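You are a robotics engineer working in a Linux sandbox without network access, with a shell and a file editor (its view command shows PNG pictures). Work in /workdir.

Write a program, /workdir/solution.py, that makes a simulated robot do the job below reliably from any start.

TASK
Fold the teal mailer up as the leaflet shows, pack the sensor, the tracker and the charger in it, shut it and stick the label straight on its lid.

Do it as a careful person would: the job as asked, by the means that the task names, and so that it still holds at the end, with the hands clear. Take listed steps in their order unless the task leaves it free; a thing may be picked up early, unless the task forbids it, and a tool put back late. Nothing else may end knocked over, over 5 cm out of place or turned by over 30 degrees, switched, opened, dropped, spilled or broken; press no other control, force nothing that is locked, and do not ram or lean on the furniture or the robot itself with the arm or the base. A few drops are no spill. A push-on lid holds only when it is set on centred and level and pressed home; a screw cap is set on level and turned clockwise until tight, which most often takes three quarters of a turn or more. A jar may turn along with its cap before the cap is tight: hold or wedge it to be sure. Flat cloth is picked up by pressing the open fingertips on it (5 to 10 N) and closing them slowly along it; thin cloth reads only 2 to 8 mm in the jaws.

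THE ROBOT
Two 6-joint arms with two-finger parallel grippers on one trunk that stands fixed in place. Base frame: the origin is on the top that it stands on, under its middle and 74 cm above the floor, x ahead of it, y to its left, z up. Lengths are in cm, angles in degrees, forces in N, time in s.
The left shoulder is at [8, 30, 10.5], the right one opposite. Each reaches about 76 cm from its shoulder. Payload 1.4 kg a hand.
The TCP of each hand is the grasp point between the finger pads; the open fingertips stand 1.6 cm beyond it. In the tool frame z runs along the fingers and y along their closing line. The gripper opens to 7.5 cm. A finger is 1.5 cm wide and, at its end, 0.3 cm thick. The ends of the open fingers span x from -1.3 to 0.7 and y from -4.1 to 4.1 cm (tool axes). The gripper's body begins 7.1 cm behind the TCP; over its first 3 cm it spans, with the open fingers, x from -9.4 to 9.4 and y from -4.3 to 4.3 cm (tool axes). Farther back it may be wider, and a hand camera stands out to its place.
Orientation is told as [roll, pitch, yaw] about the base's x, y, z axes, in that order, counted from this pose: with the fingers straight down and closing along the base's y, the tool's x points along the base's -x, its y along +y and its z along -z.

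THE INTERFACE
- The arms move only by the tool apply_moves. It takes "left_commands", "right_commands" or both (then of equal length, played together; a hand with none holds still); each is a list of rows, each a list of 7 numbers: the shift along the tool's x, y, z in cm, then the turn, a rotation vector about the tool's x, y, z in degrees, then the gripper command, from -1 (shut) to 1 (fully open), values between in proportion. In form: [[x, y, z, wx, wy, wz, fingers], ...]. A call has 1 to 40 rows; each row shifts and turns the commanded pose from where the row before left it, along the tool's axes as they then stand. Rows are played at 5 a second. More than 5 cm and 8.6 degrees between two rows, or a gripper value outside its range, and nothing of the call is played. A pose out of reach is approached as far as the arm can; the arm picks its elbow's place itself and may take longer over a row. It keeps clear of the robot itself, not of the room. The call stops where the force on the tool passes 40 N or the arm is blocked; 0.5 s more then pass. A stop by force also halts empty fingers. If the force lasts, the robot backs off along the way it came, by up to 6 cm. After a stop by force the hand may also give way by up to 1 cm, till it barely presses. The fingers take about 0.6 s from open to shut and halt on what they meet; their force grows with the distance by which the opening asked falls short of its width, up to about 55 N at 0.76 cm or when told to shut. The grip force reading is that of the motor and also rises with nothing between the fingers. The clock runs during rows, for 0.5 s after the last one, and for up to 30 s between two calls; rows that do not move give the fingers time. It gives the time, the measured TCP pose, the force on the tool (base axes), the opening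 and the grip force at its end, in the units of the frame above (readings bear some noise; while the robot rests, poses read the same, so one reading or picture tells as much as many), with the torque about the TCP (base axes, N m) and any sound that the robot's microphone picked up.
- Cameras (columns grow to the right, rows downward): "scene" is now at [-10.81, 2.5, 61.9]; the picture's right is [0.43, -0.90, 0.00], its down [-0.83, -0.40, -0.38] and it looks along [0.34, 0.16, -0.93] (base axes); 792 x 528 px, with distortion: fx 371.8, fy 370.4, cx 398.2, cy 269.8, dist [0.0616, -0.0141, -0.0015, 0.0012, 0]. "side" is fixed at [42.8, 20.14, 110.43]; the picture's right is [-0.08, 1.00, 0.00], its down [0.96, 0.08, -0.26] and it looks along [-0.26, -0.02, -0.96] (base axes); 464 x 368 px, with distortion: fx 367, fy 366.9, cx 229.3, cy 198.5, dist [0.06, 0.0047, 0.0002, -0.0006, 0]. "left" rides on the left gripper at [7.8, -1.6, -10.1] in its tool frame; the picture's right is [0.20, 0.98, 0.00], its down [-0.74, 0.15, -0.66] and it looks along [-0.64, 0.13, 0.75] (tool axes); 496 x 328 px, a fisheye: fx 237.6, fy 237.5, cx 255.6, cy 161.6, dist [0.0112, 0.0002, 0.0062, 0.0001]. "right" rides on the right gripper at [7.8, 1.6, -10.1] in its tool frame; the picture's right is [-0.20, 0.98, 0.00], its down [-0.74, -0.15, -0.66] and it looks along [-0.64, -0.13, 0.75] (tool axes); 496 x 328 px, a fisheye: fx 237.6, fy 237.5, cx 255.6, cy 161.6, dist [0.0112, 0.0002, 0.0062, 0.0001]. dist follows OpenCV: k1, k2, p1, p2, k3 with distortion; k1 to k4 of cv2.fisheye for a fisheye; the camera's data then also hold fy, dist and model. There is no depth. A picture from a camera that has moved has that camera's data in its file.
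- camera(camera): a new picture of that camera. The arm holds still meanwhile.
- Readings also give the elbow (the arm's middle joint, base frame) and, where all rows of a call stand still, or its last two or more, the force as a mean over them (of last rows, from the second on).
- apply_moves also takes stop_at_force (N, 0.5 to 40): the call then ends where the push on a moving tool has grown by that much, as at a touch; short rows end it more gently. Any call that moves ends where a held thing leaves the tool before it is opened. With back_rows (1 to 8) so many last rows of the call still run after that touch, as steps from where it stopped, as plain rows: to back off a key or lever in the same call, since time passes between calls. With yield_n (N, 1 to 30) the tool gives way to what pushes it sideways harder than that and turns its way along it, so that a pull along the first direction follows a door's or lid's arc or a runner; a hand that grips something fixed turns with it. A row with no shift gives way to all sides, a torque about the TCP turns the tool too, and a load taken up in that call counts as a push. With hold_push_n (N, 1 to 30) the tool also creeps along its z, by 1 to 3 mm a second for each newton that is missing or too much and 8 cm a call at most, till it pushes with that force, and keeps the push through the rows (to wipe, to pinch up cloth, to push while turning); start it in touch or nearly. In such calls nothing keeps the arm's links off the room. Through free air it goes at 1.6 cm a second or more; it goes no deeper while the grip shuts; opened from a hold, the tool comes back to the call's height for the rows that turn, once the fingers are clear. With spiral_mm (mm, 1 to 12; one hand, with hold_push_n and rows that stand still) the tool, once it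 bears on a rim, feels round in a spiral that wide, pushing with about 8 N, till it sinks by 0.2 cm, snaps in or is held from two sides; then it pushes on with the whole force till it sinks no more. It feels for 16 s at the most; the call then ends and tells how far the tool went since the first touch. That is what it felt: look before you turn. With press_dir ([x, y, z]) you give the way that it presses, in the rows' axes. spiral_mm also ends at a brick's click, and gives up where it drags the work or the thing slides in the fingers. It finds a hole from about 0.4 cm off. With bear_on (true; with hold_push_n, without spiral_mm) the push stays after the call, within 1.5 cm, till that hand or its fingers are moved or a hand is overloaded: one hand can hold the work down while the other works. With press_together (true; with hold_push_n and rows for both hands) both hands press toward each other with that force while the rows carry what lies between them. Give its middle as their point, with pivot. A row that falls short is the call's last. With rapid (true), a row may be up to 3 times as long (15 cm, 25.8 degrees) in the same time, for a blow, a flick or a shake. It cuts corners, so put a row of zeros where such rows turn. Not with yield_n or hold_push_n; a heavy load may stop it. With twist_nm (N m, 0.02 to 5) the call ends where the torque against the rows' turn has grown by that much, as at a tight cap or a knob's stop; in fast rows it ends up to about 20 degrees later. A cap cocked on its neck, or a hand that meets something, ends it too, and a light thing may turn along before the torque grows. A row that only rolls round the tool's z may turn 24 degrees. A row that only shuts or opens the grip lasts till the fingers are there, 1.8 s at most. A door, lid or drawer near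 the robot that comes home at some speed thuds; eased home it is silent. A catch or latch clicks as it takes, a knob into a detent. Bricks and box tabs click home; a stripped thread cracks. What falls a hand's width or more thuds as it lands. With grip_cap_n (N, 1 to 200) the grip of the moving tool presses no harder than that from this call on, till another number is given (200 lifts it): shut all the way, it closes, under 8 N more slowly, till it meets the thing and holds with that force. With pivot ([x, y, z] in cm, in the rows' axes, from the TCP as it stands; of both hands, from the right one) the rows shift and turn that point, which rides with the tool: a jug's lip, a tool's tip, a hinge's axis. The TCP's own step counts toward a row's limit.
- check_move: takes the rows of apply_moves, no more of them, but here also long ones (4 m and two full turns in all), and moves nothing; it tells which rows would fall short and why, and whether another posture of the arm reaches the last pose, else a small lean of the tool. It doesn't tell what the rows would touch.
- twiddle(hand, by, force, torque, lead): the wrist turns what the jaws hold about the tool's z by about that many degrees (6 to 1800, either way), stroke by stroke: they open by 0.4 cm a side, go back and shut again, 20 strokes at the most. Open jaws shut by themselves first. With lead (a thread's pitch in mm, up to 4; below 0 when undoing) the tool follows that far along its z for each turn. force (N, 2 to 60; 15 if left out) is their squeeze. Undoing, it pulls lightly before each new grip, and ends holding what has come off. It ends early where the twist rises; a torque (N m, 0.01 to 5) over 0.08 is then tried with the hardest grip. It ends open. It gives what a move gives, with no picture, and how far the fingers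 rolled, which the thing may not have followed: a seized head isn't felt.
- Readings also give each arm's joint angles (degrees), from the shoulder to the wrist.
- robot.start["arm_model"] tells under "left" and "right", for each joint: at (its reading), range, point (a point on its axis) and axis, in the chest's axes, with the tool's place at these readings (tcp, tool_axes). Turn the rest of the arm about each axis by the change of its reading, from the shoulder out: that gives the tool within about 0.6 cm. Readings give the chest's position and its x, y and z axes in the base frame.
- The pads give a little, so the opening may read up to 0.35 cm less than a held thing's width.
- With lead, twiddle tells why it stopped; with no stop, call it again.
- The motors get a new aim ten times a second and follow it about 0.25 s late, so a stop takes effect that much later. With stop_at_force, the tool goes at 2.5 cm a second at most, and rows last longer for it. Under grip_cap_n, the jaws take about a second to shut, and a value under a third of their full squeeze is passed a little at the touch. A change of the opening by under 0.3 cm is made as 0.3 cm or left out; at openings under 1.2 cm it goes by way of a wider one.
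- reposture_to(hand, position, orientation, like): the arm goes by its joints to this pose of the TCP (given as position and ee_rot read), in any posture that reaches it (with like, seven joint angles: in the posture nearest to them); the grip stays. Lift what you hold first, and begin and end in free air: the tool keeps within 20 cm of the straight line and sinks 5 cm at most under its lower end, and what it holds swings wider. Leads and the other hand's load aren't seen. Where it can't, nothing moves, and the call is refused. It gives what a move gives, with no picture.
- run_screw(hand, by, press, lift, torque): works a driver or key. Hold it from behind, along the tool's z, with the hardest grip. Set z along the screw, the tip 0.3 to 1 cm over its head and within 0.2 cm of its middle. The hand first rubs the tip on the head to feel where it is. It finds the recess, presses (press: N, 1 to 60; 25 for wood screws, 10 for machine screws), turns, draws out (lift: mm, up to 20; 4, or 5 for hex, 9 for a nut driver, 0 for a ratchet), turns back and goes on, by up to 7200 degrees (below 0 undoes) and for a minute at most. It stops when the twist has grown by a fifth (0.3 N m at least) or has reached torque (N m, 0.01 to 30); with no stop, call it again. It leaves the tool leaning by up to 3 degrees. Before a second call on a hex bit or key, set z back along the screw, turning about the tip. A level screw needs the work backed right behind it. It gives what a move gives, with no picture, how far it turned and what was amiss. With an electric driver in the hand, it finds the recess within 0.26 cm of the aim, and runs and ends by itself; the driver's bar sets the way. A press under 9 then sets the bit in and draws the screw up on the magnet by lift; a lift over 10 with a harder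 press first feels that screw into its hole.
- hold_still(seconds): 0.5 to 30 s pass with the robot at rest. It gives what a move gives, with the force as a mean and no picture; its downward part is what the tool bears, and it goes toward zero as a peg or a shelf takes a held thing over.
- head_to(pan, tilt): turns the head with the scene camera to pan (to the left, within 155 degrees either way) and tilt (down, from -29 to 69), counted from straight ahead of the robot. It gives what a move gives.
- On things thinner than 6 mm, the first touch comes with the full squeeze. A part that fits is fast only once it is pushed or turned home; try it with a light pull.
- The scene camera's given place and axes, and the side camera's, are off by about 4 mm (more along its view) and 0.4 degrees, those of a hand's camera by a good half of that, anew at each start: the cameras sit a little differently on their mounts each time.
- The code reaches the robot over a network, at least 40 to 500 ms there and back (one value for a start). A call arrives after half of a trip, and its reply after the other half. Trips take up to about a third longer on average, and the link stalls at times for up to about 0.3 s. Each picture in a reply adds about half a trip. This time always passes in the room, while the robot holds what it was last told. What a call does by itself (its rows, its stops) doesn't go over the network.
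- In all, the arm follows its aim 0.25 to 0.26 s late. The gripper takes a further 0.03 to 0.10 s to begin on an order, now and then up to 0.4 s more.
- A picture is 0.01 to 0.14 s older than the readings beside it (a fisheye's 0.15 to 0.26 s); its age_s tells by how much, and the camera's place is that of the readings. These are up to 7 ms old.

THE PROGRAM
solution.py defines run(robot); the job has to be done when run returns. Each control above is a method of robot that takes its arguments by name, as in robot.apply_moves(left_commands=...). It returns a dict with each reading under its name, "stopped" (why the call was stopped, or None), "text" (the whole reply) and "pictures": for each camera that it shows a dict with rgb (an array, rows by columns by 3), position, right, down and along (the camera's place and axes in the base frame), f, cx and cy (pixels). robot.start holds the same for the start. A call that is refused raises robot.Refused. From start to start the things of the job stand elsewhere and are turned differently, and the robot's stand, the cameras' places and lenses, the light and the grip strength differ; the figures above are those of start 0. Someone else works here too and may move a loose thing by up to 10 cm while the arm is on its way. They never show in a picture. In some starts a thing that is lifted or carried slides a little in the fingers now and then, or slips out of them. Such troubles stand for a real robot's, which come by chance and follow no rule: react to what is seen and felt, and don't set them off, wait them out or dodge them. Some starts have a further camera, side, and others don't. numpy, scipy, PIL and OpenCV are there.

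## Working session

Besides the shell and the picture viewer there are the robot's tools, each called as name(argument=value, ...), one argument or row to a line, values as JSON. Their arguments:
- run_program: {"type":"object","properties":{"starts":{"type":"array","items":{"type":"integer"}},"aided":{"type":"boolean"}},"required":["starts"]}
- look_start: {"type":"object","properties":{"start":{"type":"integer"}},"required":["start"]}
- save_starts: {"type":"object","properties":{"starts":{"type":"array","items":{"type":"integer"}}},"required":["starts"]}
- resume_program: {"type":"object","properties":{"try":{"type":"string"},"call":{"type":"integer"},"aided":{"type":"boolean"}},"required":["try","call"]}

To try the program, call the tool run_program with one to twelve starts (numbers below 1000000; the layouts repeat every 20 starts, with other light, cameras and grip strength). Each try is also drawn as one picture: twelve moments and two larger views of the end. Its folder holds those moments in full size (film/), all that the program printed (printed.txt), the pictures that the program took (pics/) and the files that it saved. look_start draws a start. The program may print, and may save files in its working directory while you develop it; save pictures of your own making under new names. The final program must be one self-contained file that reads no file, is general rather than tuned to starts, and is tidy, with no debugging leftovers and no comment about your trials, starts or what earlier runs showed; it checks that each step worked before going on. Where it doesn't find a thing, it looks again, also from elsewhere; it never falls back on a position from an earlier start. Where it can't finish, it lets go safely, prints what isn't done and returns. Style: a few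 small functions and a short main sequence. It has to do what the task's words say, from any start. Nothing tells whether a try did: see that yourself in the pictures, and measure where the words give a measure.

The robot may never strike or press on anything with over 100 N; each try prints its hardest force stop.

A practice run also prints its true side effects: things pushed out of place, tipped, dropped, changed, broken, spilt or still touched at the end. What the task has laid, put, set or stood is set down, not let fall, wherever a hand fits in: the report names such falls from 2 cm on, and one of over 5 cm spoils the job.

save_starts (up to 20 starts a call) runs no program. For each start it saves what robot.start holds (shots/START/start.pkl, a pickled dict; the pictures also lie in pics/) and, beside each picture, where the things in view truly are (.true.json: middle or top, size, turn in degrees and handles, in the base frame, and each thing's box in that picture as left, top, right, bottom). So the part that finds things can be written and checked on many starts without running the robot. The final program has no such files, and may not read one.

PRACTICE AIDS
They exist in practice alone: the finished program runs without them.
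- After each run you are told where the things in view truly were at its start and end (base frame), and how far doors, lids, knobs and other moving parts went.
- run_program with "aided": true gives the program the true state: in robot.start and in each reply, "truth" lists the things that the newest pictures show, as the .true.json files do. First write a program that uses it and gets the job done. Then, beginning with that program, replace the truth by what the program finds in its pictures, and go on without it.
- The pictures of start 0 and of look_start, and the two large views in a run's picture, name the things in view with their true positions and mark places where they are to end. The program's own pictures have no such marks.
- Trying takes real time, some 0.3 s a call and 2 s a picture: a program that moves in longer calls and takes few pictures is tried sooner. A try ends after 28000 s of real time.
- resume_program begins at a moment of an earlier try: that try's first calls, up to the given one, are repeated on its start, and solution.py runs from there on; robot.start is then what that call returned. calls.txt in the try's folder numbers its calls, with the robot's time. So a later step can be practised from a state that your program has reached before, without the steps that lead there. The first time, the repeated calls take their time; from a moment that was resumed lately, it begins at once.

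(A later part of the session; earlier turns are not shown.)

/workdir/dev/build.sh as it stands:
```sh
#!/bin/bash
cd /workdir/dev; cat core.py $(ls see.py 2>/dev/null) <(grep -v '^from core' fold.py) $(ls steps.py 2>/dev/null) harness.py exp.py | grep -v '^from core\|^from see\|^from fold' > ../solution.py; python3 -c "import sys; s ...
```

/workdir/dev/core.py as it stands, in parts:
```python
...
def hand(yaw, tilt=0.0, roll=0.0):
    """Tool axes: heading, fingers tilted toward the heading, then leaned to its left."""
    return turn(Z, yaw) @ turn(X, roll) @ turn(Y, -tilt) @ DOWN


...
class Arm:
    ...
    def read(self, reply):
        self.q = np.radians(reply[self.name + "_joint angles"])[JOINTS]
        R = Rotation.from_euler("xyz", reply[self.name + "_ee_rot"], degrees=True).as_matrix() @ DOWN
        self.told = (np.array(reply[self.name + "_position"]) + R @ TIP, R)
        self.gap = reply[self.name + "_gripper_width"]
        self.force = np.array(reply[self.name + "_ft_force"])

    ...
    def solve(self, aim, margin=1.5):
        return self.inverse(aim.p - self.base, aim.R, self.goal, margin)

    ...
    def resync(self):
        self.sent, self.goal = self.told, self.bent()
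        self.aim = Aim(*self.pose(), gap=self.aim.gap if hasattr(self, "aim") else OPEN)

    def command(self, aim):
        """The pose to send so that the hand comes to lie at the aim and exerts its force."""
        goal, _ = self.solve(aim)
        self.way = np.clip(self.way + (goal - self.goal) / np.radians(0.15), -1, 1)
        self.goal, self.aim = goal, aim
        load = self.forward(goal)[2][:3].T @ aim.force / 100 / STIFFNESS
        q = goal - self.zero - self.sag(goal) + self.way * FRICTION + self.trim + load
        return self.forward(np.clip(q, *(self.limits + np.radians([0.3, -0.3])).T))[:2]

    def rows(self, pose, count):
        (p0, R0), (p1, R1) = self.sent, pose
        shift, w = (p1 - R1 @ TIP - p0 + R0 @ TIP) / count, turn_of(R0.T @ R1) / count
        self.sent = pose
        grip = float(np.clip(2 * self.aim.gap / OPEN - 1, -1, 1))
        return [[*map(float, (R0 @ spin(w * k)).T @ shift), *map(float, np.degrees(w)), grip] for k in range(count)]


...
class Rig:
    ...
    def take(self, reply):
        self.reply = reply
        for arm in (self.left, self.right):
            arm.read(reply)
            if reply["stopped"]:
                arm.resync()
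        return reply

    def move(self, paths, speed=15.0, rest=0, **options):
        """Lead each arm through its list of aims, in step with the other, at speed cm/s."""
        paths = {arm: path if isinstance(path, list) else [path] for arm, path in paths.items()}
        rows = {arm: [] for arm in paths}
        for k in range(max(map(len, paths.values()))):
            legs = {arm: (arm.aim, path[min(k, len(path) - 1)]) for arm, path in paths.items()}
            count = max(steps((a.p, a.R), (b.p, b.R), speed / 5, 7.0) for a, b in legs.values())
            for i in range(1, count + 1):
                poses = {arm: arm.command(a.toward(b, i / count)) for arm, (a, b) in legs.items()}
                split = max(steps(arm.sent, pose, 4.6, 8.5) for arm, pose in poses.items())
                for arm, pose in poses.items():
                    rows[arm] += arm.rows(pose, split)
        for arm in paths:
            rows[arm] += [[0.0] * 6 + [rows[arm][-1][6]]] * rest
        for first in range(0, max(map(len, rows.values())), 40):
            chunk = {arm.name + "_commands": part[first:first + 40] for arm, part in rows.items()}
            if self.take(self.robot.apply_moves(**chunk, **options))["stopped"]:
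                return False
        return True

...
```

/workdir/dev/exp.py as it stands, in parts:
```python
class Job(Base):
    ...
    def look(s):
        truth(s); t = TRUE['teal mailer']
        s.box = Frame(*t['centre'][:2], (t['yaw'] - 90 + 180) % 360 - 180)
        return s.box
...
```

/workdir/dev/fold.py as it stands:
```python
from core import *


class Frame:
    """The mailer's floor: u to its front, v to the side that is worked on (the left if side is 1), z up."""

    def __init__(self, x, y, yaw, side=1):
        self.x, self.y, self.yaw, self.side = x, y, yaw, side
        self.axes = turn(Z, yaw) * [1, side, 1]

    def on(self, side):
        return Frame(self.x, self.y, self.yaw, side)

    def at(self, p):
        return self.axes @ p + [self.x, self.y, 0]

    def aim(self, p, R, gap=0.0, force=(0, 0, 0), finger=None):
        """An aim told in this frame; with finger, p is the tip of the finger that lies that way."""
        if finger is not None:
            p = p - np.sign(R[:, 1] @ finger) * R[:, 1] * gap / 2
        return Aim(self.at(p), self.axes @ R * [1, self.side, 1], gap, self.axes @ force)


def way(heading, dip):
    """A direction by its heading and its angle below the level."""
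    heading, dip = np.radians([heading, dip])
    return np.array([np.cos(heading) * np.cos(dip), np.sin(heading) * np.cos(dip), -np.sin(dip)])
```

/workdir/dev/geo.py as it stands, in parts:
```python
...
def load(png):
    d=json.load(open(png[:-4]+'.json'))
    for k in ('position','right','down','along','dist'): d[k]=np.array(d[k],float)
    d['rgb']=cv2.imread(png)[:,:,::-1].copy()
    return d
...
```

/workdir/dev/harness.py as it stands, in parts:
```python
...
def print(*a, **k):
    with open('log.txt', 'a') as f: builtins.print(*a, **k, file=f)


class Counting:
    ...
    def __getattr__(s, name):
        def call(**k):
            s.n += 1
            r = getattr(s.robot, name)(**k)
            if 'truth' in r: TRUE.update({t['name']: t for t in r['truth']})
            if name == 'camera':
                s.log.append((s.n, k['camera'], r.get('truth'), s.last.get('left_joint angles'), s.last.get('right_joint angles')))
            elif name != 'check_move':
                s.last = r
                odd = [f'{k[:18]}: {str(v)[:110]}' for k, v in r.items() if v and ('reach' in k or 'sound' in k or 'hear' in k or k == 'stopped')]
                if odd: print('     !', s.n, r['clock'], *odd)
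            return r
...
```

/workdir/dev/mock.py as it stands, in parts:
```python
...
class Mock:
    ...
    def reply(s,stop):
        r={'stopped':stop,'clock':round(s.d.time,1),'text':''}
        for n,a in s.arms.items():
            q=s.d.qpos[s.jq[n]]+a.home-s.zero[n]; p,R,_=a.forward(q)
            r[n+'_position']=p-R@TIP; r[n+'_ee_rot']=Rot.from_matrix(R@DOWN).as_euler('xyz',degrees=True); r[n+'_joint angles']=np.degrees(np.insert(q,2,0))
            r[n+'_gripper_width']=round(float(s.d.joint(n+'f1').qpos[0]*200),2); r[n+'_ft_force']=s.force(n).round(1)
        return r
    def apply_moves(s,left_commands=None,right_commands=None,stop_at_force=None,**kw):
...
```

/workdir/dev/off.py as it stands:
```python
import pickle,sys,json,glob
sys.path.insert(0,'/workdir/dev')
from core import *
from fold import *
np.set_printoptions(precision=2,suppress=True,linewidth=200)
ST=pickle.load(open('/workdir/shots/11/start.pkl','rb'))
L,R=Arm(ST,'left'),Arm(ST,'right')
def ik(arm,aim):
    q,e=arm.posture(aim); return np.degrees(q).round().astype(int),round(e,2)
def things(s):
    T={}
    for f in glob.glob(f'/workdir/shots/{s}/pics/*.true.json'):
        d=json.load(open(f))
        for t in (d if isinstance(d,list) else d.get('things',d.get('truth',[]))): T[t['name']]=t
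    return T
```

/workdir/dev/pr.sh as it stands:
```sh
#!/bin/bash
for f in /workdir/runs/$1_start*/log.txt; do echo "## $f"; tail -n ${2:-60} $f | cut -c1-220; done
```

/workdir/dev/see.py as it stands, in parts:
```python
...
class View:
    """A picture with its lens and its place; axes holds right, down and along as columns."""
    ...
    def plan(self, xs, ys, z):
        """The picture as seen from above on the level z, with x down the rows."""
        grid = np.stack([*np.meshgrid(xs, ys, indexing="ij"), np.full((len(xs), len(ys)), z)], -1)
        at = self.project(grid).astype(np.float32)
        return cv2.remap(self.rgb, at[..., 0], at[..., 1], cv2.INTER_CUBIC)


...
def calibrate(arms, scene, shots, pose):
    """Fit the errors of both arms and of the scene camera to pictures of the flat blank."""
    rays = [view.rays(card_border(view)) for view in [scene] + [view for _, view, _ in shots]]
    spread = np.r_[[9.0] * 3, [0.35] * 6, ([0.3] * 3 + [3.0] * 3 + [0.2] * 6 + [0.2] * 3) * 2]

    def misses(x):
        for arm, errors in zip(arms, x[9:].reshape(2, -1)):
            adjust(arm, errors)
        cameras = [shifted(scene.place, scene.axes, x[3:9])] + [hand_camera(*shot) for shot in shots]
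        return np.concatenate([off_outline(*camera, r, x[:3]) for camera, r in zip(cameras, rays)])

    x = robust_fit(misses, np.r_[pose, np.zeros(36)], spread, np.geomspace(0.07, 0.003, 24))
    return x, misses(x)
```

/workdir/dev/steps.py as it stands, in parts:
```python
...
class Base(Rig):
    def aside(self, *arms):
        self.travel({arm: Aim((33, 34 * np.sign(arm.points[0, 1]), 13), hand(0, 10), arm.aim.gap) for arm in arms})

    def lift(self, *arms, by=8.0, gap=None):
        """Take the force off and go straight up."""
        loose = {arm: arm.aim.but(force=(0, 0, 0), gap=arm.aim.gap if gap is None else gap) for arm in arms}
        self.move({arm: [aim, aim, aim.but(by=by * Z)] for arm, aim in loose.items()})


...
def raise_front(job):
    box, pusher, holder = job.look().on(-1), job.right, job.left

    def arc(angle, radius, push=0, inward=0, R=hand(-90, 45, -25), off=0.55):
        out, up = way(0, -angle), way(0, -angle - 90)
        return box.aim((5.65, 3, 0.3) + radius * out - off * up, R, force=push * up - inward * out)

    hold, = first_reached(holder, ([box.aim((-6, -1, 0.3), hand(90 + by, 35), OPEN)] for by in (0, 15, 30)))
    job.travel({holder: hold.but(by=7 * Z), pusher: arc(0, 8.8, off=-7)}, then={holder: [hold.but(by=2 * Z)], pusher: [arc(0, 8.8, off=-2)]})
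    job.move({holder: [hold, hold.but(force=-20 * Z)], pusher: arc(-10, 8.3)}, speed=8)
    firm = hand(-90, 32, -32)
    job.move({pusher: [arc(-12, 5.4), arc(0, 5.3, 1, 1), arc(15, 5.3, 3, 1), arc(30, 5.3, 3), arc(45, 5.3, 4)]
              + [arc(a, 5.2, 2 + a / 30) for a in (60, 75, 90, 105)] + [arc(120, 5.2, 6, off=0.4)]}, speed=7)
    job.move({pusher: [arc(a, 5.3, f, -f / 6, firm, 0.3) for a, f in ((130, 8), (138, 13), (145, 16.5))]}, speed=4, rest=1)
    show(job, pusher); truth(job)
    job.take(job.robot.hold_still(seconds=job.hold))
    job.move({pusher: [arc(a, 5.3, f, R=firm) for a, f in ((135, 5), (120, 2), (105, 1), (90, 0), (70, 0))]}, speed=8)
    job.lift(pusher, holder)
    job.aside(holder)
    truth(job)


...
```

run_program(
  starts=[11,12],
  aided=true,
)

```text
start 11: the program ran to its end; ended at 116 s after 75 calls; force stops 0; side effects: none; picture: runs/018_start11/film.png
truly, at the start (base frame, cm): teal mailer middle [25.8, 9.1, 0.2], turned 92.0 degrees; sensor middle [24.7, -21.1, 0.9], turned 88.0 degrees; teal mailer inside top [25.4, 9.1, 0.3], turned 92.0 degrees; tracker middle [13.4, -19.8, 0.9], turned 118.0 degrees; charger middle [1.3, -14.4, 0.9], turned 87.0 degrees; label middle [13.2, 53.2, 7.5], turned 119.0 degrees; teal mailer right front ear middle [34.1, 21.3, 0.2], turned to -0.0 degrees (shut 90.0, open 0.0); teal mailer right inner wall middle [25.3, 29.0, 0.2], turned to 0.0 degrees (shut 90.0, open 0.0); teal mailer right wall top middle [25.4, 25.6, 0.2], turned to 0.0 degrees (shut 90.0, open 0.0); teal mailer right outer wall middle [25.5, 22.1, 0.2], turned to -0.0 degrees (shut 90.0, open 0.0); teal mailer front wall middle [34.6, 9.3, 0.2], turned to -0.0 degrees (shut 90.0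, open 0.0); teal mailer left inner wall middle [26.4, -10.8, 0.2], turned to 0.0 degrees (shut 90.0, open 0.0); teal mailer right back ear middle [16.8, 20.8, 0.2], turned to 0.0 degrees (shut 90.0, open 0.0); teal mailer left wall top middle [26.3, -7.4, 0.2], turned to 0.0 degrees (shut 90.0, open 0.0); teal mailer left front ear middle [34.8, -2.6, 0.2], turned to -0.0 degrees (shut 90.0, open 0.0); teal mailer left outer wall middle [26.2, -3.9, 0.2], turned to -0.0 degrees (shut 90.0, open 0.0)
truly, at the end (base frame, cm): teal mailer middle [28.2, 15.2, 0.2], turned 94.0 degrees; sensor middle [28.0, -33.8, 0.9], turned 86.0 degrees; teal mailer inside top [27.8, 15.2, 0.3], turned 94.0 degrees; tracker middle [13.4, -19.8, 0.9], turned 118.0 degrees; charger middle [1.3, -14.4, 0.9], turned 87.0 degrees; label middle [13.2, 53.2, 7.5], turned 119.0 degrees; teal mailer left front ear middle [35.4, 3.7, 3.1], turned to -13.6 degrees (shut 90.0, open 0.0); teal mailer front wall middle [34.0, 15.6, 3.3], turned to 85.9 degrees (shut 90.0, open 0.0); teal mailer left outer wall middle [29.1, 2.2, 0.2], turned to 0.0 degrees (shut 90.0, open 0.0); teal mailer left wall top middle [29.3, -1.3, 0.2], turned to -0.0 degrees (shut 90.0, open 0.0); teal mailer left inner wall middle [29.6, -4.7, 0.2], turned to -0.0 degrees (shut 90.0, open 0.0); teal mailer right front ear middle [33.8, 27.5, 3.1], turned to -13.6 degrees (shut 90.0, open 0.0); teal mailer left back ear middle [20.4, 2.6, 0.2], turned to 0.0 degrees (shut 90.0, open 0.0); teal mailer back wall middle [19.4, 14.6, 0.2], turned to -0.0 degrees (shut 90.0, open 0.0); teal mailer right outer wall middle [27.3, 28.2, 0.2], turned to 0.0 degrees (shut 90.0, open 0.0); teal mailer right wall top middle [27.0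, 31.6, 0.2], turned to 0.0 degrees (shut 90.0, open 0.0)
truly, parts that move: teal mailer right front ear turns from 90 (shut) to 0 (open) degrees: -0 at the start, -31.7 to -0 on the way, -13.6 at the end; teal mailer right inner wall turns from 90 (shut) to 0 (open) degrees: 0 at the start, 0 to 0 on the way, 0 at the end; teal mailer right wall top turns from 90 (shut) to 0 (open) degrees: 0 at the start, 0 to 0 on the way, 0 at the end; teal mailer right outer wall turns from 90 (shut) to 0 (open) degrees: -0 at the start, -0 to -0 on the way, 0 at the end; teal mailer front wall turns from 90 (shut) to 0 (open) degrees: -0 at the start, -0 to 148 on the way, 85.9 at the end; teal mailer left inner wall turns from 90 (shut) to 0 (open) degrees: 0 at the start, 0 to 0 on the way, -0 at the end; teal mailer right back ear turns from 90 (shut) to 0 (open) degrees: 0 at the start, 0 to 0.1 on the way, 0.1 at the end; teal mailer left wall top turns from 90 (shut) to 0 (open) degrees: 0 at the start, 0 to 0 on the way, -0 at the end

start 12: the program ran to its end; ended at 107 s after 51 calls; force stops 0; side effects: none; picture: runs/018_start12/film.png
truly, at the start (base frame, cm): teal mailer middle [21.9, 18.1, 0.2], turned 119.0 degrees; sensor middle [22.1, -15.2, 0.9], turned 74.0 degrees; teal mailer inside top [21.6, 17.9, 0.3], turned 119.0 degrees; tracker middle [13.0, -16.4, 0.9], turned 87.0 degrees; charger middle [3.3, -10.4, 0.9], turned 64.0 degrees; label middle [14.9, 51.8, 7.5], turned 59.0 degrees; teal mailer front wall middle [29.7, 22.2, 0.2], turned to 0.0 degrees (shut 90.0, open 0.0); teal mailer right front ear middle [23.8, 32.7, 0.2], turned to -0.0 degrees (shut 90.0, open 0.0); teal mailer left front ear middle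 [35.3, 11.7, 0.2], turned to -0.0 degrees (shut 90.0, open 0.0); teal mailer right outer wall middle [15.7, 29.5, 0.2], turned to -0.0 degrees (shut 90.0, open 0.0); teal mailer left outer wall middle [28.2, 6.6, 0.2], turned to -0.0 degrees (shut 90.0, open 0.0); teal mailer right wall top middle [14.1, 32.5, 0.2], turned to 0.0 degrees (shut 90.0, open 0.0); teal mailer left wall top middle [29.8, 3.6, 0.2], turned to 0.0 degrees (shut 90.0, open 0.0); teal mailer right inner wall middle [12.4, 35.6, 0.2], turned to 0.0 degrees (shut 90.0, open 0.0); teal mailer left inner wall middle [31.5, 0.6, 0.2], turned to 0.0 degrees (shut 90.0, open 0.0); teal mailer back wall middle [14.2, 13.8, 0.2], turned to -0.0 degrees (shut 90.0, open 0.0)
truly, at the end (base frame, cm): teal mailer middle [29.4, 18.5, 0.2], turned 115.0 degrees; sensor middle [27.8, -34.1, 0.9], turned 86.0 degrees; teal mailer inside top [29.0, 18.4, 0.3], turned 115.0 degrees; tracker middle [13.0, -16.4, 0.9], turned 87.0 degrees; charger middle [3.3, -10.4, 0.9], turned 64.0 degrees; label middle [14.9, 51.8, 7.5], turned 59.0 degrees; teal mailer left front ear middle [42.3, 11.3, 0.2], turned to 0.1 degrees (shut 90.0, open 0.0); teal mailer left outer wall middle [34.9, 6.7, 0.2], turned to 0.0 degrees (shut 90.0, open 0.0); teal mailer front wall middle [37.3, 22.2, 0.2], turned to 0.0 degrees (shut 90.0, open 0.0); teal mailer left wall top middle [36.4, 3.6, 0.2], turned to 0.0 degrees (shut 90.0, open 0.0); teal mailer left inner wall middle [37.8, 0.5, 0.2], turned to 0.0 degrees (shut 90.0, open 0.0); teal mailer left back ear middle [26.6, 4.0, 0.2], turned to 0.0 degrees (shut 90.0, open 0.0); teal mailer right back ear middle [16.5, 25.7, 0.2], turned to 0.0 degrees (shut 90.0, open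 0.0); teal mailer back wall middle [21.4, 14.8, 0.2], turned to -0.0 degrees (shut 90.0, open 0.0); teal mailer right outer wall middle [23.9, 30.3, 0.2], turned to 0.0 degrees (shut 90.0, open 0.0); teal mailer right wall top middle [22.4, 33.5, 0.2], turned to 0.0 degrees (shut 90.0, open 0.0)
truly, parts that move: teal mailer front wall turns from 90 (shut) to 0 (open) degrees: 0 at the start, -0.1 to 0.1 on the way, 0 at the end; teal mailer right front ear turns from 90 (shut) to 0 (open) degrees: -0 at the start, -0 to 0.1 on the way, 0.1 at the end; teal mailer left front ear turns from 90 (shut) to 0 (open) degrees: -0 at the start, -0 to 0.1 on the way, 0.1 at the end; teal mailer right outer wall turns from 90 (shut) to 0 (open) degrees: -0 at the start, -0.2 to -0 on the way, 0 at the end; teal mailer left outer wall turns from 90 (shut) to 0 (open) degrees: -0 at the start, -0 to -0 on the way, 0 at the end; teal mailer right wall top turns from 90 (shut) to 0 (open) degrees: 0 at the start, 0 to 0 on the way, 0 at the end; teal mailer left wall top turns from 90 (shut) to 0 (open) degrees: 0 at the start, 0 to 0 on the way, 0 at the end; teal mailer right inner wall turns from 90 (shut) to 0 (open) degrees: 0 at the start, 0 to 0 on the way, 0 at the end
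```

```bash
cd /workdir; dev/pr.sh 018
```

```text
## /workdir/runs/018_start11/log.txt
[26.06  8.89  1.53 -0.18  0.03 -0.03 -0.13 -0.17  0.24] [-0.39 -0.   -0.13 -5.16  0.07 -2.53] [-0.04 -0.23 -0.03  0.95  1.93  4.05]
== 1 survey call 16 t 22.1 cpu 5
sensor True 4.39
== 2 clear_table call 25 t 39.8 cpu 0
  T 26  box [25.8, 9.1, 0.2] 2 tilt 0
28 47.8  r aim [27.5 16.   0.3] err [ 0.6 -0.   0.3] [ 1. -1. -1.] F [ -3. -10.   3.] w 3.04
  T 31  box [28.0, 15.4, 0.2] 4 tilt 0
== 3 drag call 32 t 55.7 cpu 0
  T 33  box [28.0, 15.4, 0.2] 4 tilt 0
37 66.8  r aim [29.7 12.5  3.6] err [ 0.2  0.3 -0.1] [ 1. -1. -1.] F [11.  2. 10.] w 0.0
  T 38  box [28.2, 15.2, 0.2] 4 tilt 0 front 145 -fe -20 +fe -20
  T 43  box [28.2, 15.2, 0.2] 4 tilt 0 front 86 -fe -14 +fe -14
== 4 raise_front call 44 t 80.7 cpu 0
  T 45  box [28.2, 15.2, 0.2] 4 tilt 0 front 86 -fe -14 +fe -14
grip left 0 [ 0.  0. -1.] 11 11
     ! 47 86.3 left hand out of r: row 1 (row 1: the arm would meet the other arm; short by 0.9 cm and 1.0 degrees)
     ! 48 88.3 left hand out of r: row 7 (row 7: the arm would meet the other arm; short by 0.6 cm and 3.0 degrees)
48 88.3  l aim [21.5 -3.7  3. ] err [15.  16.9  7.5] [  6.  -2. 147.] F [-10.   6.  -2.] w 0.0
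     ! 49 89.9 left hand out of r: row 3 (row 3: joint 4 at its end (1 is at the shoulder); short by 2.4 cm and 1.0 degrees)
     ! 50 90.7 left hand out of r: row 1 (row 1: the arm would meet the other arm; short by 2.4 cm and 4.0 degrees)
== 5 turn_round call 51 t 91.8 cpu 0
  T 52  box [28.2, 15.2, 0.2] 4 tilt 0 front 86 -fe -14 +fe -14
     ! 53 93.7 left hand out of r: row 4 (row 4: joint 4 at its end (1 is at the shoulder); short by 0.8 cm and 5.0 degrees)
     ! 54 94.7 left hand out of r: row 2 (row 2: joint 4 at its end (1 is at the shoulder); short by 1.5 cm and 5.0 degrees)
     ! 55 95.5 right hand out of : row 1 (row 1: the arm would meet the other arm; short by 0.4 cm and 0.0 degrees)
56 97.1  l aim [13.3  4.1 -2.4] err [26.4  9.7  9.9] [-37.  82. -86.] F [-8. -2. 12.] w 0.0
56 97.1  r aim [31.2 12.4  0.3] err [ 6.8 -1.7  8.9] [ 37. -31. 139.] F [10. -0. -7.] w 0.0
  T 57  box [28.2, 15.2, 0.2] 4 tilt 0 front 86 -fe -14 +fe -14
     ! 58 99.1 left hand out of r: row 6 (row 6: joint 4 at its end (1 is at the shoulder); short by 1.3 cm and 1.0 degrees)
58 99.1  l aim [15.9  7.3  3.7] err [27.6  5.2  3.5] [-51.  90. -70.] F [-14.   2.   2.] w 0.0
  T 59  box [28.2, 15.2, 0.2] 4 tilt 0 -fe -14 front 86 +fe -14
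     ! 60 102.7 left hand out of r: row 14 (row 14: the arm would meet the other arm; short by 1.6 cm and 5.0 degrees)
60 102.7  l aim [22.4  9.3  5.4] err [19.5 -0.8 -1.7] [-58.  49. -43.] F [-7. 17. -7.] w 0.0
  T 61  box [28.2, 15.2, 0.2] 4 tilt 0 -fe -14 front 86 +fe -14
     ! 62 103.7 left hand out of r: row 1 (row 1: the arm would meet the other arm; short by 4.0 cm and 5.0 degrees)
62 103.7  l aim [25.3  9.5  4.8] err [16.4 -0.7 -1.1] [-58.  50. -41.] F [-7. 17. -6.] w 0.0
  T 63  box [28.2, 15.2, 0.2] 4 tilt 0 -fe -14 front 86 +fe -14
     ! 64 104.7 left hand out of r: row 1 (row 1: the arm would meet the other arm; short by 3.3 cm and 8.0 degrees)
64 104.7  l aim [27.1  9.6  3.2] err [14.6 -0.8  0.4] [-57.  50. -41.] F [-6. 18. -6.] w 0.0
  T 65  box [28.2, 15.2, 0.2] 4 tilt 0 -fe -14 front 86 +fe -14
  T 67  box [28.2, 15.2, 0.2] 4 tilt 0 -fe -14 front 86 +fe -14
     ! 68 110.6 left hand out of r: row 1 (row 1: the arm would meet the other arm; short by 2.8 cm and 6.0 degrees)
  T 69  box [28.2, 15.2, 0.2] 4 tilt 0 -fe -14 front 86 +fe -14
     ! 70 111.6 left hand out of r: row 1 (row 1: the arm would meet the other arm; short by 0.8 cm and 4.0 degrees)
     ! 71 112.4 right hand out of : row 1 (row 1: joint 4 at its end (1 is at the shoulder); short by 1.0 cm and 2.0 degrees)
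     ! 72 114.1 right hand out of : row 5 (row 5: joint 4 at its end (1 is at the shoulder); short by 0.4 cm and 0.0 degrees)
     ! 73 115.1 left hand out of r: row 2 (row 2: the arm would meet the other arm; short by 0.6 cm and 4.0 degrees) right hand out of : row 2 (row 2: the arm would meet the other arm; short by 0.6 cm and 1.0 degrees)
  T 74  box [28.2, 15.2, 0.2] 4 tilt 0 -fe -14 front 86 +fe -14
== 6 raise_back call 75 t 116.4 cpu 1
## /workdir/runs/018_start12/log.txt
[21.91 17.81 28.38  0.05  0.31 -0.26 -0.39  0.04  0.07] [-0.36  0.02  0.01  0.77 -1.41  0.19] [-0.48 -0.12  0.07  2.74 -2.98 -1.63]
== 1 survey call 16 t 27.2 cpu 5
sensor True 4.42
== 2 clear_table call 25 t 46.9 cpu 0
  T 26  box [21.9, 18.1, 0.2] 29 tilt 0
28 56.7  r aim [30.9 18.4  0.3] err [ 1.2 -0.2  0.3] [ 1. -0. -2.] F [ -7. -10.   2.] w 3.02
  T 31  box [29.3, 18.6, 0.2] 25 tilt 0
== 3 drag call 32 t 65.6 cpu 0
  T 33  box [29.3, 18.6, 0.2] 25 tilt 0
37 80.7  r aim [31.9 16.5  3.6] err [-4.1 -2.9 -3. ] [ 4. -2. -6.] F [ 2. -2. 10.] w 0.0
  T 38  box [29.3, 18.6, 0.2] 25 tilt 0
  T 43  box [29.4, 18.5, 0.2] 25 tilt 0
== 4 raise_front call 44 t 95.4 cpu 1
  T 45  box [29.4, 18.5, 0.2] 25 tilt 0
grip left 0 [ 0.  0. -1.] 7 11
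     ! 46 98.7 left hand out of r: row 9 (row 9: the arm would meet the other arm; short by 0.8 cm and 4.0 degrees)
     ! 47 99.8 left hand out of r: row 2 (row 2: the arm would meet the other arm; short by 1.2 cm and 0.0 degrees)
     ! 48 101.6 left hand out of r: row 5 (row 5: the arm would meet the other arm; short by 0.9 cm and 3.0 degrees)
48 101.6  l aim [31.5 -2.6  3. ] err [ 4.4 27.7  7.2] [  3.  -2. 120.] F [-9.  5. -5.] w 0.0
     ! 49 103.7 left hand out of r: row 5 (row 5: joint 4 at its end (1 is at the shoulder); short by 1.8 cm and 0.0 degrees)
     ! 50 106.7 left hand out of r: row 11 (row 11: joint 4 at its end (1 is at the shoulder); short by 0.8 cm and 3.0 degrees)
  T 51  box [29.4, 18.5, 0.2] 25 tilt 0
STUCK no hand can carry the mailer on
```

```bash
cd /workdir/dev; cat > te.py <<'E'
from off import *
from see import *
ims=[]
for s in range(20):
    st=pickle.load(open(f'/workdir/shots/{s}/start.pkl','rb')); v=View(st['pictures']['scene'])
    xs=np.arange(60,10,-.33); ys=np.arange(70,-55,-.4); im=v.plan(xs,ys,0)[:,:,::-1].copy()
    for x in(30,34,38,42,46): r=int((60-x)/.33); im[r,::6]=(0,0,255)
    cv2.putText(im,str(s),(3,14),0,.5,(0,255,255),2); ims.append(im)
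cv2.imwrite('../view/m.png',np.vstack([np.hstack(ims[i:i+4]) for i in range(0,20,4)]))
E
python3 te.py
```

```text
(no output)
```

View /workdir/view/m.png

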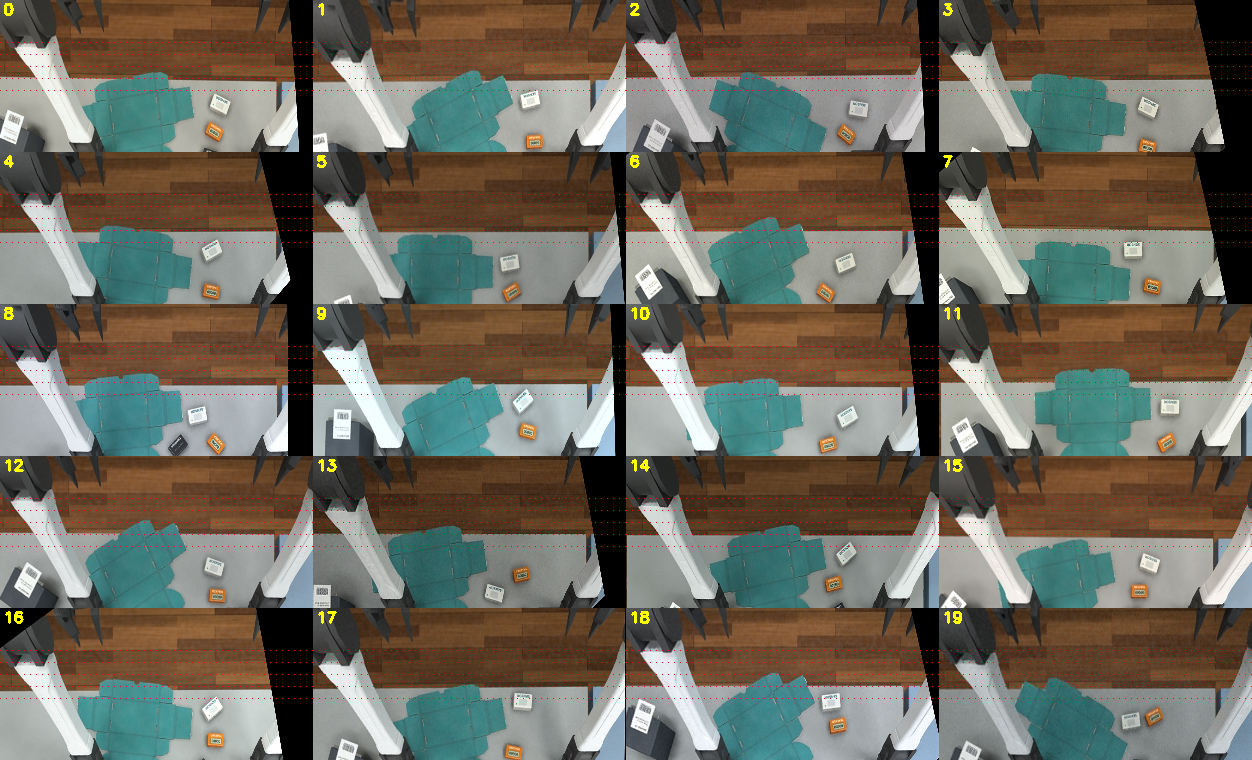

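```bash
cd /workdir/dev; cat > t8.py <<'E'
from off import *
def arc(box,angle, radius, R=hand(-90, 45, -25), off=0.55):
    out, up = way(0, -angle), way(0, -angle - 90)
    return box.aim((5.65, 3, 0.3) + radius * out - off * up, R)
for yaw,y in((25,18.6),(25,14),(30,18),(10,14),(0,14),(-15,14),(-30,14),(-30,10)):
  for arm,s in((R,-1),(L,1)):
    b=Frame(27+.06*abs(yaw)+.5,y,yaw,s)
    print(yaw,y,arm.name,*[ik(arm,a)[1] for a in(arc(b,0,8.8,off=-7),arc(b,-10,8.3),arc(b,-12,5.4),arc(b,45,5.3),arc(b,90,5.3),arc(b,145,5.3,hand(-90,32,-32)))],ik(arm,arc(b,-10,8.3))[0])
E
python3 t8.py
```

```text
25 18.6 right 9.44 7.82 6.18 6.24 3.79 5.29 [ 44  85   5  77  40 -50]
25 18.6 left 0.0 0.0 0.0 0.0 0.0 0.0 [-14  34  99  61  41 -75]
25 14 right 7.13 6.32 4.11 3.87 2.52 3.47 [ 41  84   5  84  40 -58]
25 14 left 0.0 0.0 0.0 0.0 0.0 0.0 [ -7  31 104  51  40 -64]
30 18 right 10.67 9.05 7.39 6.9 4.66 5.47 [ 44  85   5  79  40 -56]
30 18 left 0.0 0.0 0.0 0.0 0.0 0.0 [-15  31 104  54  41 -69]
10 14 right 3.32 1.7 0.13 0.25 0.0 0.38 [ 38  82   9  78  40 -46]
10 14 left 0.01 0.0 0.0 0.0 0.0 0.0 [  0  40  88  66  42 -77]
0 14 right 0.27 0.0 0.0 0.0 0.0 0.0 [ 37  61  50  53  42 -36]
0 14 left 1.3 0.0 0.0 0.0 0.0 0.0 [  4  47  78  76  43 -84]
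-15 14 right 0.0 0.0 0.0 0.0 0.0 0.0 [ 34  44  84  24  46 -19]
-15 14 left 3.53 1.16 0.45 1.51 1.39 1.18 [ 11  54  64  85  47 -91]
-30 14 right 0.0 0.0 0.0 0.0 0.0 0.0 [ 33  32 106   4  54  -4]
-30 14 left 5.6 3.24 2.57 3.66 3.63 3.15 [ 17  55  59  85  50 -95]
-30 10 right 0.0 0.0 0.0 0.0 0.0 0.0 [ 28  29 111   5  51  -9]
-30 10 left 5.31 3.12 2.38 3.32 3.15 2.94 [ 22  58  53  85  48 -90]
```

```bash
cd /workdir/dev; python3 - <<'E'
s=open('core.py').read()
s=s.replace("""        self.reply = reply
        for arm in (self.left, self.right):
            arm.read(reply)
            if reply["stopped"]:
                arm.resync()
        return reply
""","""        \"\"\"Note a reply's readings; False if the call was cut short.\"\"\"
        self.reply = reply
        cut = bool(reply["stopped"]) or any("out of reach" in name for name in reply)
        for arm in (self.left, self.right):
            arm.read(reply)
            if cut:
                arm.resync()
        return not cut
""")
s=s.replace("""if self.take(self.robot.apply_moves(**chunk, **options))["stopped"]:""","""if not self.take(self.robot.apply_moves(**chunk, **options)):""")
s=s.replace("        goal, _ = self.solve(aim)\n","        goal, self.miss = self.solve(aim)\n        self.worst = max(getattr(self, 'worst', 0), self.miss)\n")
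s=s.replace("        for arm in paths:\n            rows[arm] += [[0.0]","        for arm in paths:\n            if arm.worst > 0.3: print('     ? IK', arm.name, round(arm.worst, 1), np.degrees(arm.goal).round())\n            arm.worst = 0\n            rows[arm] += [[0.0]")
open('core.py','w').write(s)
s=open('steps.py').read()
s=s.replace("""    box, pusher, holder = job.look().on(-1), job.right, job.left

    def arc""","""    side = 1 if job.look().yaw > 1 else -1
    box, (pusher, holder) = job.box.on(side), (job.left, job.right)[::side]

    def arc""")
s=s.replace("""    job.lift(pusher, holder)
    job.aside(holder)
""","""    job.lift(pusher, holder)
    job.aside(pusher, holder)
""")
open('steps.py','w').write(s)
s=open('harness.py').read()
s=s.replace("f'{k[:18]}: {str(v)[:110]}'","f'{k[:26]}: {str(v)[:110]}'")
open('harness.py','w').write(s)
E
bash build.sh
```

```text
(no output)
```

run_program(
  starts=[11,12],
  aided=true,
)

```text
start 11: the program ran to its end; ended at 141 s after 73 calls; force stops 1, the hardest at 40 N; side effects: none; picture: runs/019_start11/film.png
truly, at the start (base frame, cm): teal mailer middle [25.8, 9.1, 0.2], turned 92.0 degrees; sensor middle [24.7, -21.1, 0.9], turned 88.0 degrees; teal mailer inside top [25.4, 9.1, 0.3], turned 92.0 degrees; tracker middle [13.4, -19.8, 0.9], turned 118.0 degrees; charger middle [1.3, -14.4, 0.9], turned 87.0 degrees; label middle [13.2, 53.2, 7.5], turned 119.0 degrees; teal mailer right front ear middle [34.1, 21.3, 0.2], turned to -0.0 degrees (shut 90.0, open 0.0); teal mailer right inner wall middle [25.3, 29.0, 0.2], turned to 0.0 degrees (shut 90.0, open 0.0); teal mailer right wall top middle [25.4, 25.6, 0.2], turned to 0.0 degrees (shut 90.0, open 0.0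); teal mailer right outer wall middle [25.5, 22.1, 0.2], turned to -0.0 degrees (shut 90.0, open 0.0); teal mailer front wall middle [34.6, 9.3, 0.2], turned to -0.0 degrees (shut 90.0, open 0.0); teal mailer left inner wall middle [26.4, -10.8, 0.2], turned to 0.0 degrees (shut 90.0, open 0.0); teal mailer right back ear middle [16.8, 20.8, 0.2], turned to 0.0 degrees (shut 90.0, open 0.0); teal mailer left wall top middle [26.3, -7.4, 0.2], turned to 0.0 degrees (shut 90.0, open 0.0); teal mailer left front ear middle [34.8, -2.6, 0.2], turned to -0.0 degrees (shut 90.0, open 0.0); teal mailer left outer wall middle [26.2, -3.9, 0.2], turned to -0.0 degrees (shut 90.0, open 0.0)
truly, at the end (base frame, cm): teal mailer middle [25.3, 1.2, 0.2], turned -60.0 degrees; sensor middle [28.0, -33.8, 0.9], turned 86.0 degrees; teal mailer inside top [25.7, 1.4, 0.3], turned -60.0 degrees; tracker middle [13.4, -19.8, 0.9], turned 118.0 degrees; charger middle [1.3, -14.4, 0.9], turned 87.0 degrees; label middle [13.2, 53.2, 7.5], turned 119.0 degrees; teal mailer left lid wing middle [35.1, 19.4, 0.2], turned to 0.4 degrees (shut 90.0, open 0.0); teal mailer right inner wall middle [35.2, -16.1, 0.2], turned to 0.0 degrees (shut 90.0, open 0.0); teal mailer left back ear middle [26.9, 15.9, 0.2], turned to 0.1 degrees (shut 90.0, open 0.0); teal mailer right wall top middle [33.5, -13.2, 0.2], turned to 0.0 degrees (shut 90.0, open 0.0); teal mailer right front ear middle [24.5, -12.6, 2.9], turned to -35.5 degrees (shut 90.0, open 0.0); teal mailer left inner wall middle [15.5, 18.5, 0.2], turned to 0.3 degrees (shut 90.0, open 0.0); teal mailer right outer wall middle [31.8, -10.1, 0.2], turned to 0.2 degrees (shut 90.0, open 0.0); teal mailer left wall top middle [17.2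, 15.5, 0.2], turned to 0.3 degrees (shut 90.0, open 0.0); teal mailer left outer wall middle [18.9, 12.5, 0.2], turned to 0.0 degrees (shut 90.0, open 0.0); teal mailer tuck flap middle [47.7, 13.9, 0.2], turned to 0.9 degrees (shut 90.0, open 0.0)
truly, parts that move: teal mailer right front ear turns from 90 (shut) to 0 (open) degrees: -0 at the start, -73.5 to -0 on the way, -35.5 at the end; teal mailer right inner wall turns from 90 (shut) to 0 (open) degrees: 0 at the start, 0 to 0 on the way, 0 at the end; teal mailer right wall top turns from 90 (shut) to 0 (open) degrees: 0 at the start, 0 to 0 on the way, 0 at the end; teal mailer right outer wall turns from 90 (shut) to 0 (open) degrees: -0 at the start, -0 to 2.1 on the way, 0.2 at the end; teal mailer front wall turns from 90 (shut) to 0 (open) degrees: -0 at the start, -0 to 159.7 on the way, 80.3 at the end; teal mailer left inner wall turns from 90 (shut) to 0 (open) degrees: 0 at the start, 0 to 0.4 on the way, 0.3 at the end; teal mailer right back ear turns from 90 (shut) to 0 (open) degrees: 0 at the start, 0 to 0.2 on the way, 0.2 at the end; teal mailer left wall top turns from 90 (shut) to 0 (open) degrees: 0 at the start, 0 to 0.3 on the way, 0.3 at the end

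start 12: the program ran to its end; ended at 189 s after 84 calls; force stops 2, the hardest at 40 N; side effects: none; picture: runs/019_start12/film.png
truly, at the start (base frame, cm): teal mailer middle [21.9, 18.1, 0.2], turned 119.0 degrees; sensor middle [22.1, -15.2, 0.9], turned 74.0 degrees; teal mailer inside top [21.6, 17.9, 0.3], turned 119.0 degrees; tracker middle [13.0, -16.4, 0.9], turned 87.0 degrees; charger middle [3.3, -10.4, 0.9], turned 64.0 degrees; label middle [14.9, 51.8, 7.5], turned 59.0 degrees; teal mailer front wall middle [29.7, 22.2, 0.2], turned to 0.0 degrees (shut 90.0, open 0.0); teal mailer right front ear middle [23.8, 32.7, 0.2], turned to -0.0 degrees (shut 90.0, open 0.0); teal mailer left front ear middle [35.3, 11.7, 0.2], turned to -0.0 degrees (shut 90.0, open 0.0); teal mailer right outer wall middle [15.7, 29.5, 0.2], turned to -0.0 degrees (shut 90.0, open 0.0); teal mailer left outer wall middle [28.2, 6.6, 0.2], turned to -0.0 degrees (shut 90.0, open 0.0); teal mailer right wall top middle [14.1, 32.5, 0.2], turned to 0.0 degrees (shut 90.0, open 0.0); teal mailer left wall top middle [29.8, 3.6, 0.2], turned to 0.0 degrees (shut 90.0, open 0.0); teal mailer right inner wall middle [12.4, 35.6, 0.2], turned to 0.0 degrees (shut 90.0, open 0.0); teal mailer left inner wall middle [31.5, 0.6, 0.2], turned to 0.0 degrees (shut 90.0, open 0.0); teal mailer back wall middle [14.2, 13.8, 0.2], turned to -0.0 degrees (shut 90.0, open 0.0)
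truly, at the end (base frame, cm): teal mailer middle [26.6, -1.0, 0.2], turned -63.0 degrees; sensor middle [26.5, -21.2, 0.9], turned 81.0 degrees; teal mailer inside top [27.0, -0.8, 0.3], turned -63.0 degrees; tracker middle [13.0, -16.4, 0.9], turned 87.0 degrees; charger middle [3.3, -10.4, 0.9], turned 64.0 degrees; label middle [14.9, 51.8, 7.5], turned 59.0 degrees; teal mailer right inner wall middle [35.6, -18.8, 0.2], turned to 0.0 degrees (shut 90.0, open 0.0); teal mailer left lid wing middle [37.3, 16.7, 0.2], turned to 1.3 degrees (shut 90.0, open 0.0); teal mailer right wall top middle [34.0, -15.7, 0.2], turned to 0.0 degrees (shut 90.0, open 0.0); teal mailer right front ear middle [25.5, -14.7, 3.0], turned to -26.5 degrees (shut 90.0, open 0.0); teal mailer left back ear middle [28.9, 13.6, 0.2], turned to 0.1 degrees (shut 90.0, open 0.0); teal mailer right outer wall middle [32.5, -12.6, 0.2], turned to 0.1 degrees (shut 90.0, open 0.0); teal mailer left inner wall middle [17.6, 16.8, 0.2], turned to 0.0 degrees (shut 90.0, open 0.0); teal mailer left wall top middle [19.2, 13.7, 0.2], turned to 0.0 degrees (shut 90.0, open 0.0); teal mailer left outer wall middle [20.8, 10.6, 0.2], turned to 0.0 degrees (shut 90.0, open 0.0); teal mailer right back ear middle [39.7, -7.8, 0.2], turned to 0.0 degrees (shut 90.0, open 0.0)
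truly, parts that move: teal mailer front wall turns from 90 (shut) to 0 (open) degrees: 0 at the start, 0 to 156.6 on the way, 81.7 at the end; teal mailer right front ear turns from 90 (shut) to 0 (open) degrees: -0 at the start, -63.2 to -0 on the way, -26.5 at the end; teal mailer left front ear turns from 90 (shut) to 0 (open) degrees: -0 at the start, -63.2 to -0 on the way, -30.8 at the end; teal mailer right outer wall turns from 90 (shut) to 0 (open) degrees: -0 at the start, -0.1 to 0.9 on the way, 0.1 at the end; teal mailer left outer wall turns from 90 (shut) to 0 (open) degrees: -0 at the start, -0 to 0.2 on the way, 0 at the end; teal mailer right wall top turns from 90 (shut) to 0 (open) degrees: 0 at the start, 0 to 0 on the way, 0 at the end; teal mailer left wall top turns from 90 (shut) to 0 (open) degrees: 0 at the start, 0 to 0 on the way, 0 at the end; teal mailer right inner wall turns from 90 (shut) to 0 (open) degrees: 0 at the start, 0 to 0 on the way, 0 at the end
```

```bash
cd /workdir; dev/pr.sh 019 32
```

```text
## /workdir/runs/019_start11/log.txt
     ? IK left 0.6 [  7.  27.  97.  81.  53. -78.]
37 67.5  l aim [29.2 18.6  3.6] err [-0.3  0.6 -0.6] [ 1. -1.  1.] F [11.  1. 17.] w 0.0
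  T 38  box [27.9, 15.6, 0.2] 4 tilt 0 front 147 +fe -27 -fe -27
     ? IK left 2.2 [  5.  32.  83.  81.  53. -74.]
     ? IK left 5.2 [  5.  18.  83.  81.  52. -66.]
     ? IK left 3.8 [-8.  5. 94. 71. 89. -8.]
  T 43  box [27.9, 15.6, 0.2] 4 tilt 0 +fe -39 front 92 -fe -39
== 4 raise_front call 44 t 83.5 cpu 0
  T 45  box [27.9, 15.6, 0.2] 4 tilt 0 +fe -39 front 92 -fe -39
grip left 0 [ 0.  0. -1.] 11 11
48 99.2  l aim [21.5 -3.7  3. ] err [-0.4  0.9  0.2] [ 2. -0.  1.] F [1. 0. 6.] w 0.22
== 5 turn_round call 51 t 105.8 cpu 0
  T 52  box [25.8, 1.4, 0.2] -150 tilt 0 +fe -39
     ! 53 111.6 stopped: stopped in row 25 (left hand): the force on the tool passed its limit at 40 N (the readings are from after the
     ! 55 114.6 stopped: stopped in row 3 (left hand): the arm was blocked; the commanded pose is now the measured one
55 114.6  l aim [30.  25.9  3. ] err [0. 0. 0.] [0. 0. 0.] F [ 0. -2. -1.] w 0.0
55 114.6  r aim [20.9  0.8  0.4] err [0. 0. 0.] [0. 0. 0.] F [ 1. -1.  5.] w 0.0
  T 56  box [25.4, 1.2, 0.2] -150 tilt 0 front 80 -fe -37 +fe -36
     ? IK left 0.5 [ -4.  43. 106.  73.   4. -69.]
57 118.1  l aim [33.4 13.9  3.7] err [0.5 0.2 0.2] [ 2.  2. -1.] F [-4. -1.  1.] w 0.0
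  T 58  box [25.4, 1.2, 0.2] -150 tilt 0 front 80 -fe -37 +fe -36
     ? IK left 0.6 [ 14.  14. 116.  52.  29. -67.]
59 120.8  l aim [28.4  9.2  5.4] err [-1.7 -0.1  1. ] [-2.  5. -1.] F [5. 1. 0.] w 0.0
  T 60  box [25.4, 1.2, 0.2] -150 tilt 0 front 80 -fe -37 +fe -36
61 122.0  l aim [25.9  7.8  4.8] err [-2.4  0.7 -0.3] [ 2.  6. -1.] F [ 4.  2. -1.] w 0.0
  T 62  box [25.4, 1.2, 0.2] -150 tilt 0 front 80 -fe -36 +fe -36
63 123.8  l aim [24.3  6.9  3.2] err [-3.6  2.3 -2.5] [ 9.  8. -0.] F [5. 2. 3.] w 0.0
  T 64  box [25.4, 1.2, 0.2] -150 tilt 0 front 80 -fe -36 +fe -36
  T 66  box [25.4, 1.2, 0.2] -150 tilt 0 front 80 -fe -36 +fe -36
  T 68  box [25.4, 1.2, 0.2] -150 tilt 0 front 80 -fe -36 +fe -36
  T 72  box [25.3, 1.2, 0.2] -150 tilt 0 +fe -36
== 6 raise_back call 73 t 141.2 cpu 0
## /workdir/runs/019_start12/log.txt
42 93.8  l aim [29.3 21.3  3.6] err [-1.1  0.5 -0.1] [1. 1. 0.] F [13.  7. 12.] w 0.0
  T 43  box [29.1, 18.0, 0.2] 25 tilt 0 front 147 +fe -27 -fe -27
     ? IK left 1.6 [ -6.  16.  88.  87.  50. -63.]
     ? IK left 0.7 [ -8.  -1. 100.  71.  89.  -8.]
  T 48  box [29.1, 18.0, 0.2] 25 tilt 0 +fe -31 front 90 -fe -31
== 4 raise_front call 49 t 110.2 cpu 0
  T 50  box [29.1, 18.0, 0.2] 25 tilt 0 +fe -31 front 90 -fe -31
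grip left 0 [ 0.  0. -1.] 7 11
53 122.6  l aim [31.5 -2.6  3. ] err [-0.7  1.1 -0.2] [3. 0. 0.] F [ 2. -4.  8.] w 0.22
  T 56  box [29.1, 4.3, 0.2] -80 tilt 0
grip left 0 [ 0.    0.17 -0.98] 4 4
59 142.7  l aim [21.5 -3.7  3. ] err [-0.6  0.2 -0.3] [1. 0. 1.] F [ 1. -2.  8.] w 0.22
== 5 turn_round call 62 t 150.3 cpu 1
  T 63  box [26.6, -0.7, 0.2] -151 tilt 0 +fe -27
     ! 64 156.5 stopped: stopped in row 25 (left hand): the force on the tool passed its limit at 40 N (the readings are from after the
     ! 66 160.3 stopped: stopped in row 7 (left hand): the force on the tool passed its limit at 40 N (the readings are from after the 
66 160.3  l aim [33.9 18.3  2.8] err [0. 0. 0.] [0. 0. 0.] F [ 2. -2.  3.] w 0.0
66 160.3  r aim [21.8 -0.7  0.2] err [0. 0. 0.] [0. 0. 0.] F [-0. -1.  3.] w 0.0
  T 67  box [26.5, -0.7, 0.2] -151 tilt 0 front 82 -fe -31 +fe -26
68 163.4  l aim [34.4 11.6  3.7] err [-1.2  0.1 -0.7] [ 1.  4. -1.] F [ 2.  0. -0.] w 0.0
  T 69  box [26.5, -0.7, 0.2] -151 tilt 0 front 82 -fe -31 +fe -26
     ! 70 164.9 left hand out of reach, ap: row 2 (row 2: joint 5 at its end (1 is at the shoulder); short by 0.7 cm and 3.0 degrees)
70 164.9  l aim [34.  11.   4.2] err [0. 0. 0.] [0. 0. 0.] F [-3. -1.  1.] w 0.0
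  T 71  box [26.6, -1.0, 0.2] -153 tilt 0 front 82 -fe -31 +fe -26
72 167.6  l aim [26.8  5.7  4.8] err [-3.   0.5 -0.6] [ 1.  6. -2.] F [ 6.  1. -1.] w 0.0
  T 73  box [26.6, -1.0, 0.2] -153 tilt 0 front 82 -fe -31 +fe -26
74 169.7  l aim [25.2  4.8  3.2] err [-3.8  2.1 -2.3] [ 7.  7. -1.] F [4. 1. 6.] w 0.0
  T 75  box [26.6, -1.0, 0.2] -153 tilt 0 front 82 -fe -31 +fe -26
  T 77  box [26.6, -1.0, 0.2] -153 tilt 0 front 82 -fe -31 +fe -26
  T 79  box [26.6, -1.0, 0.2] -153 tilt 0 front 82 -fe -31 +fe -26
  T 83  box [26.6, -1.0, 0.2] -153 tilt 0 +fe -26
== 6 raise_back call 84 t 188.6 cpu 0
```

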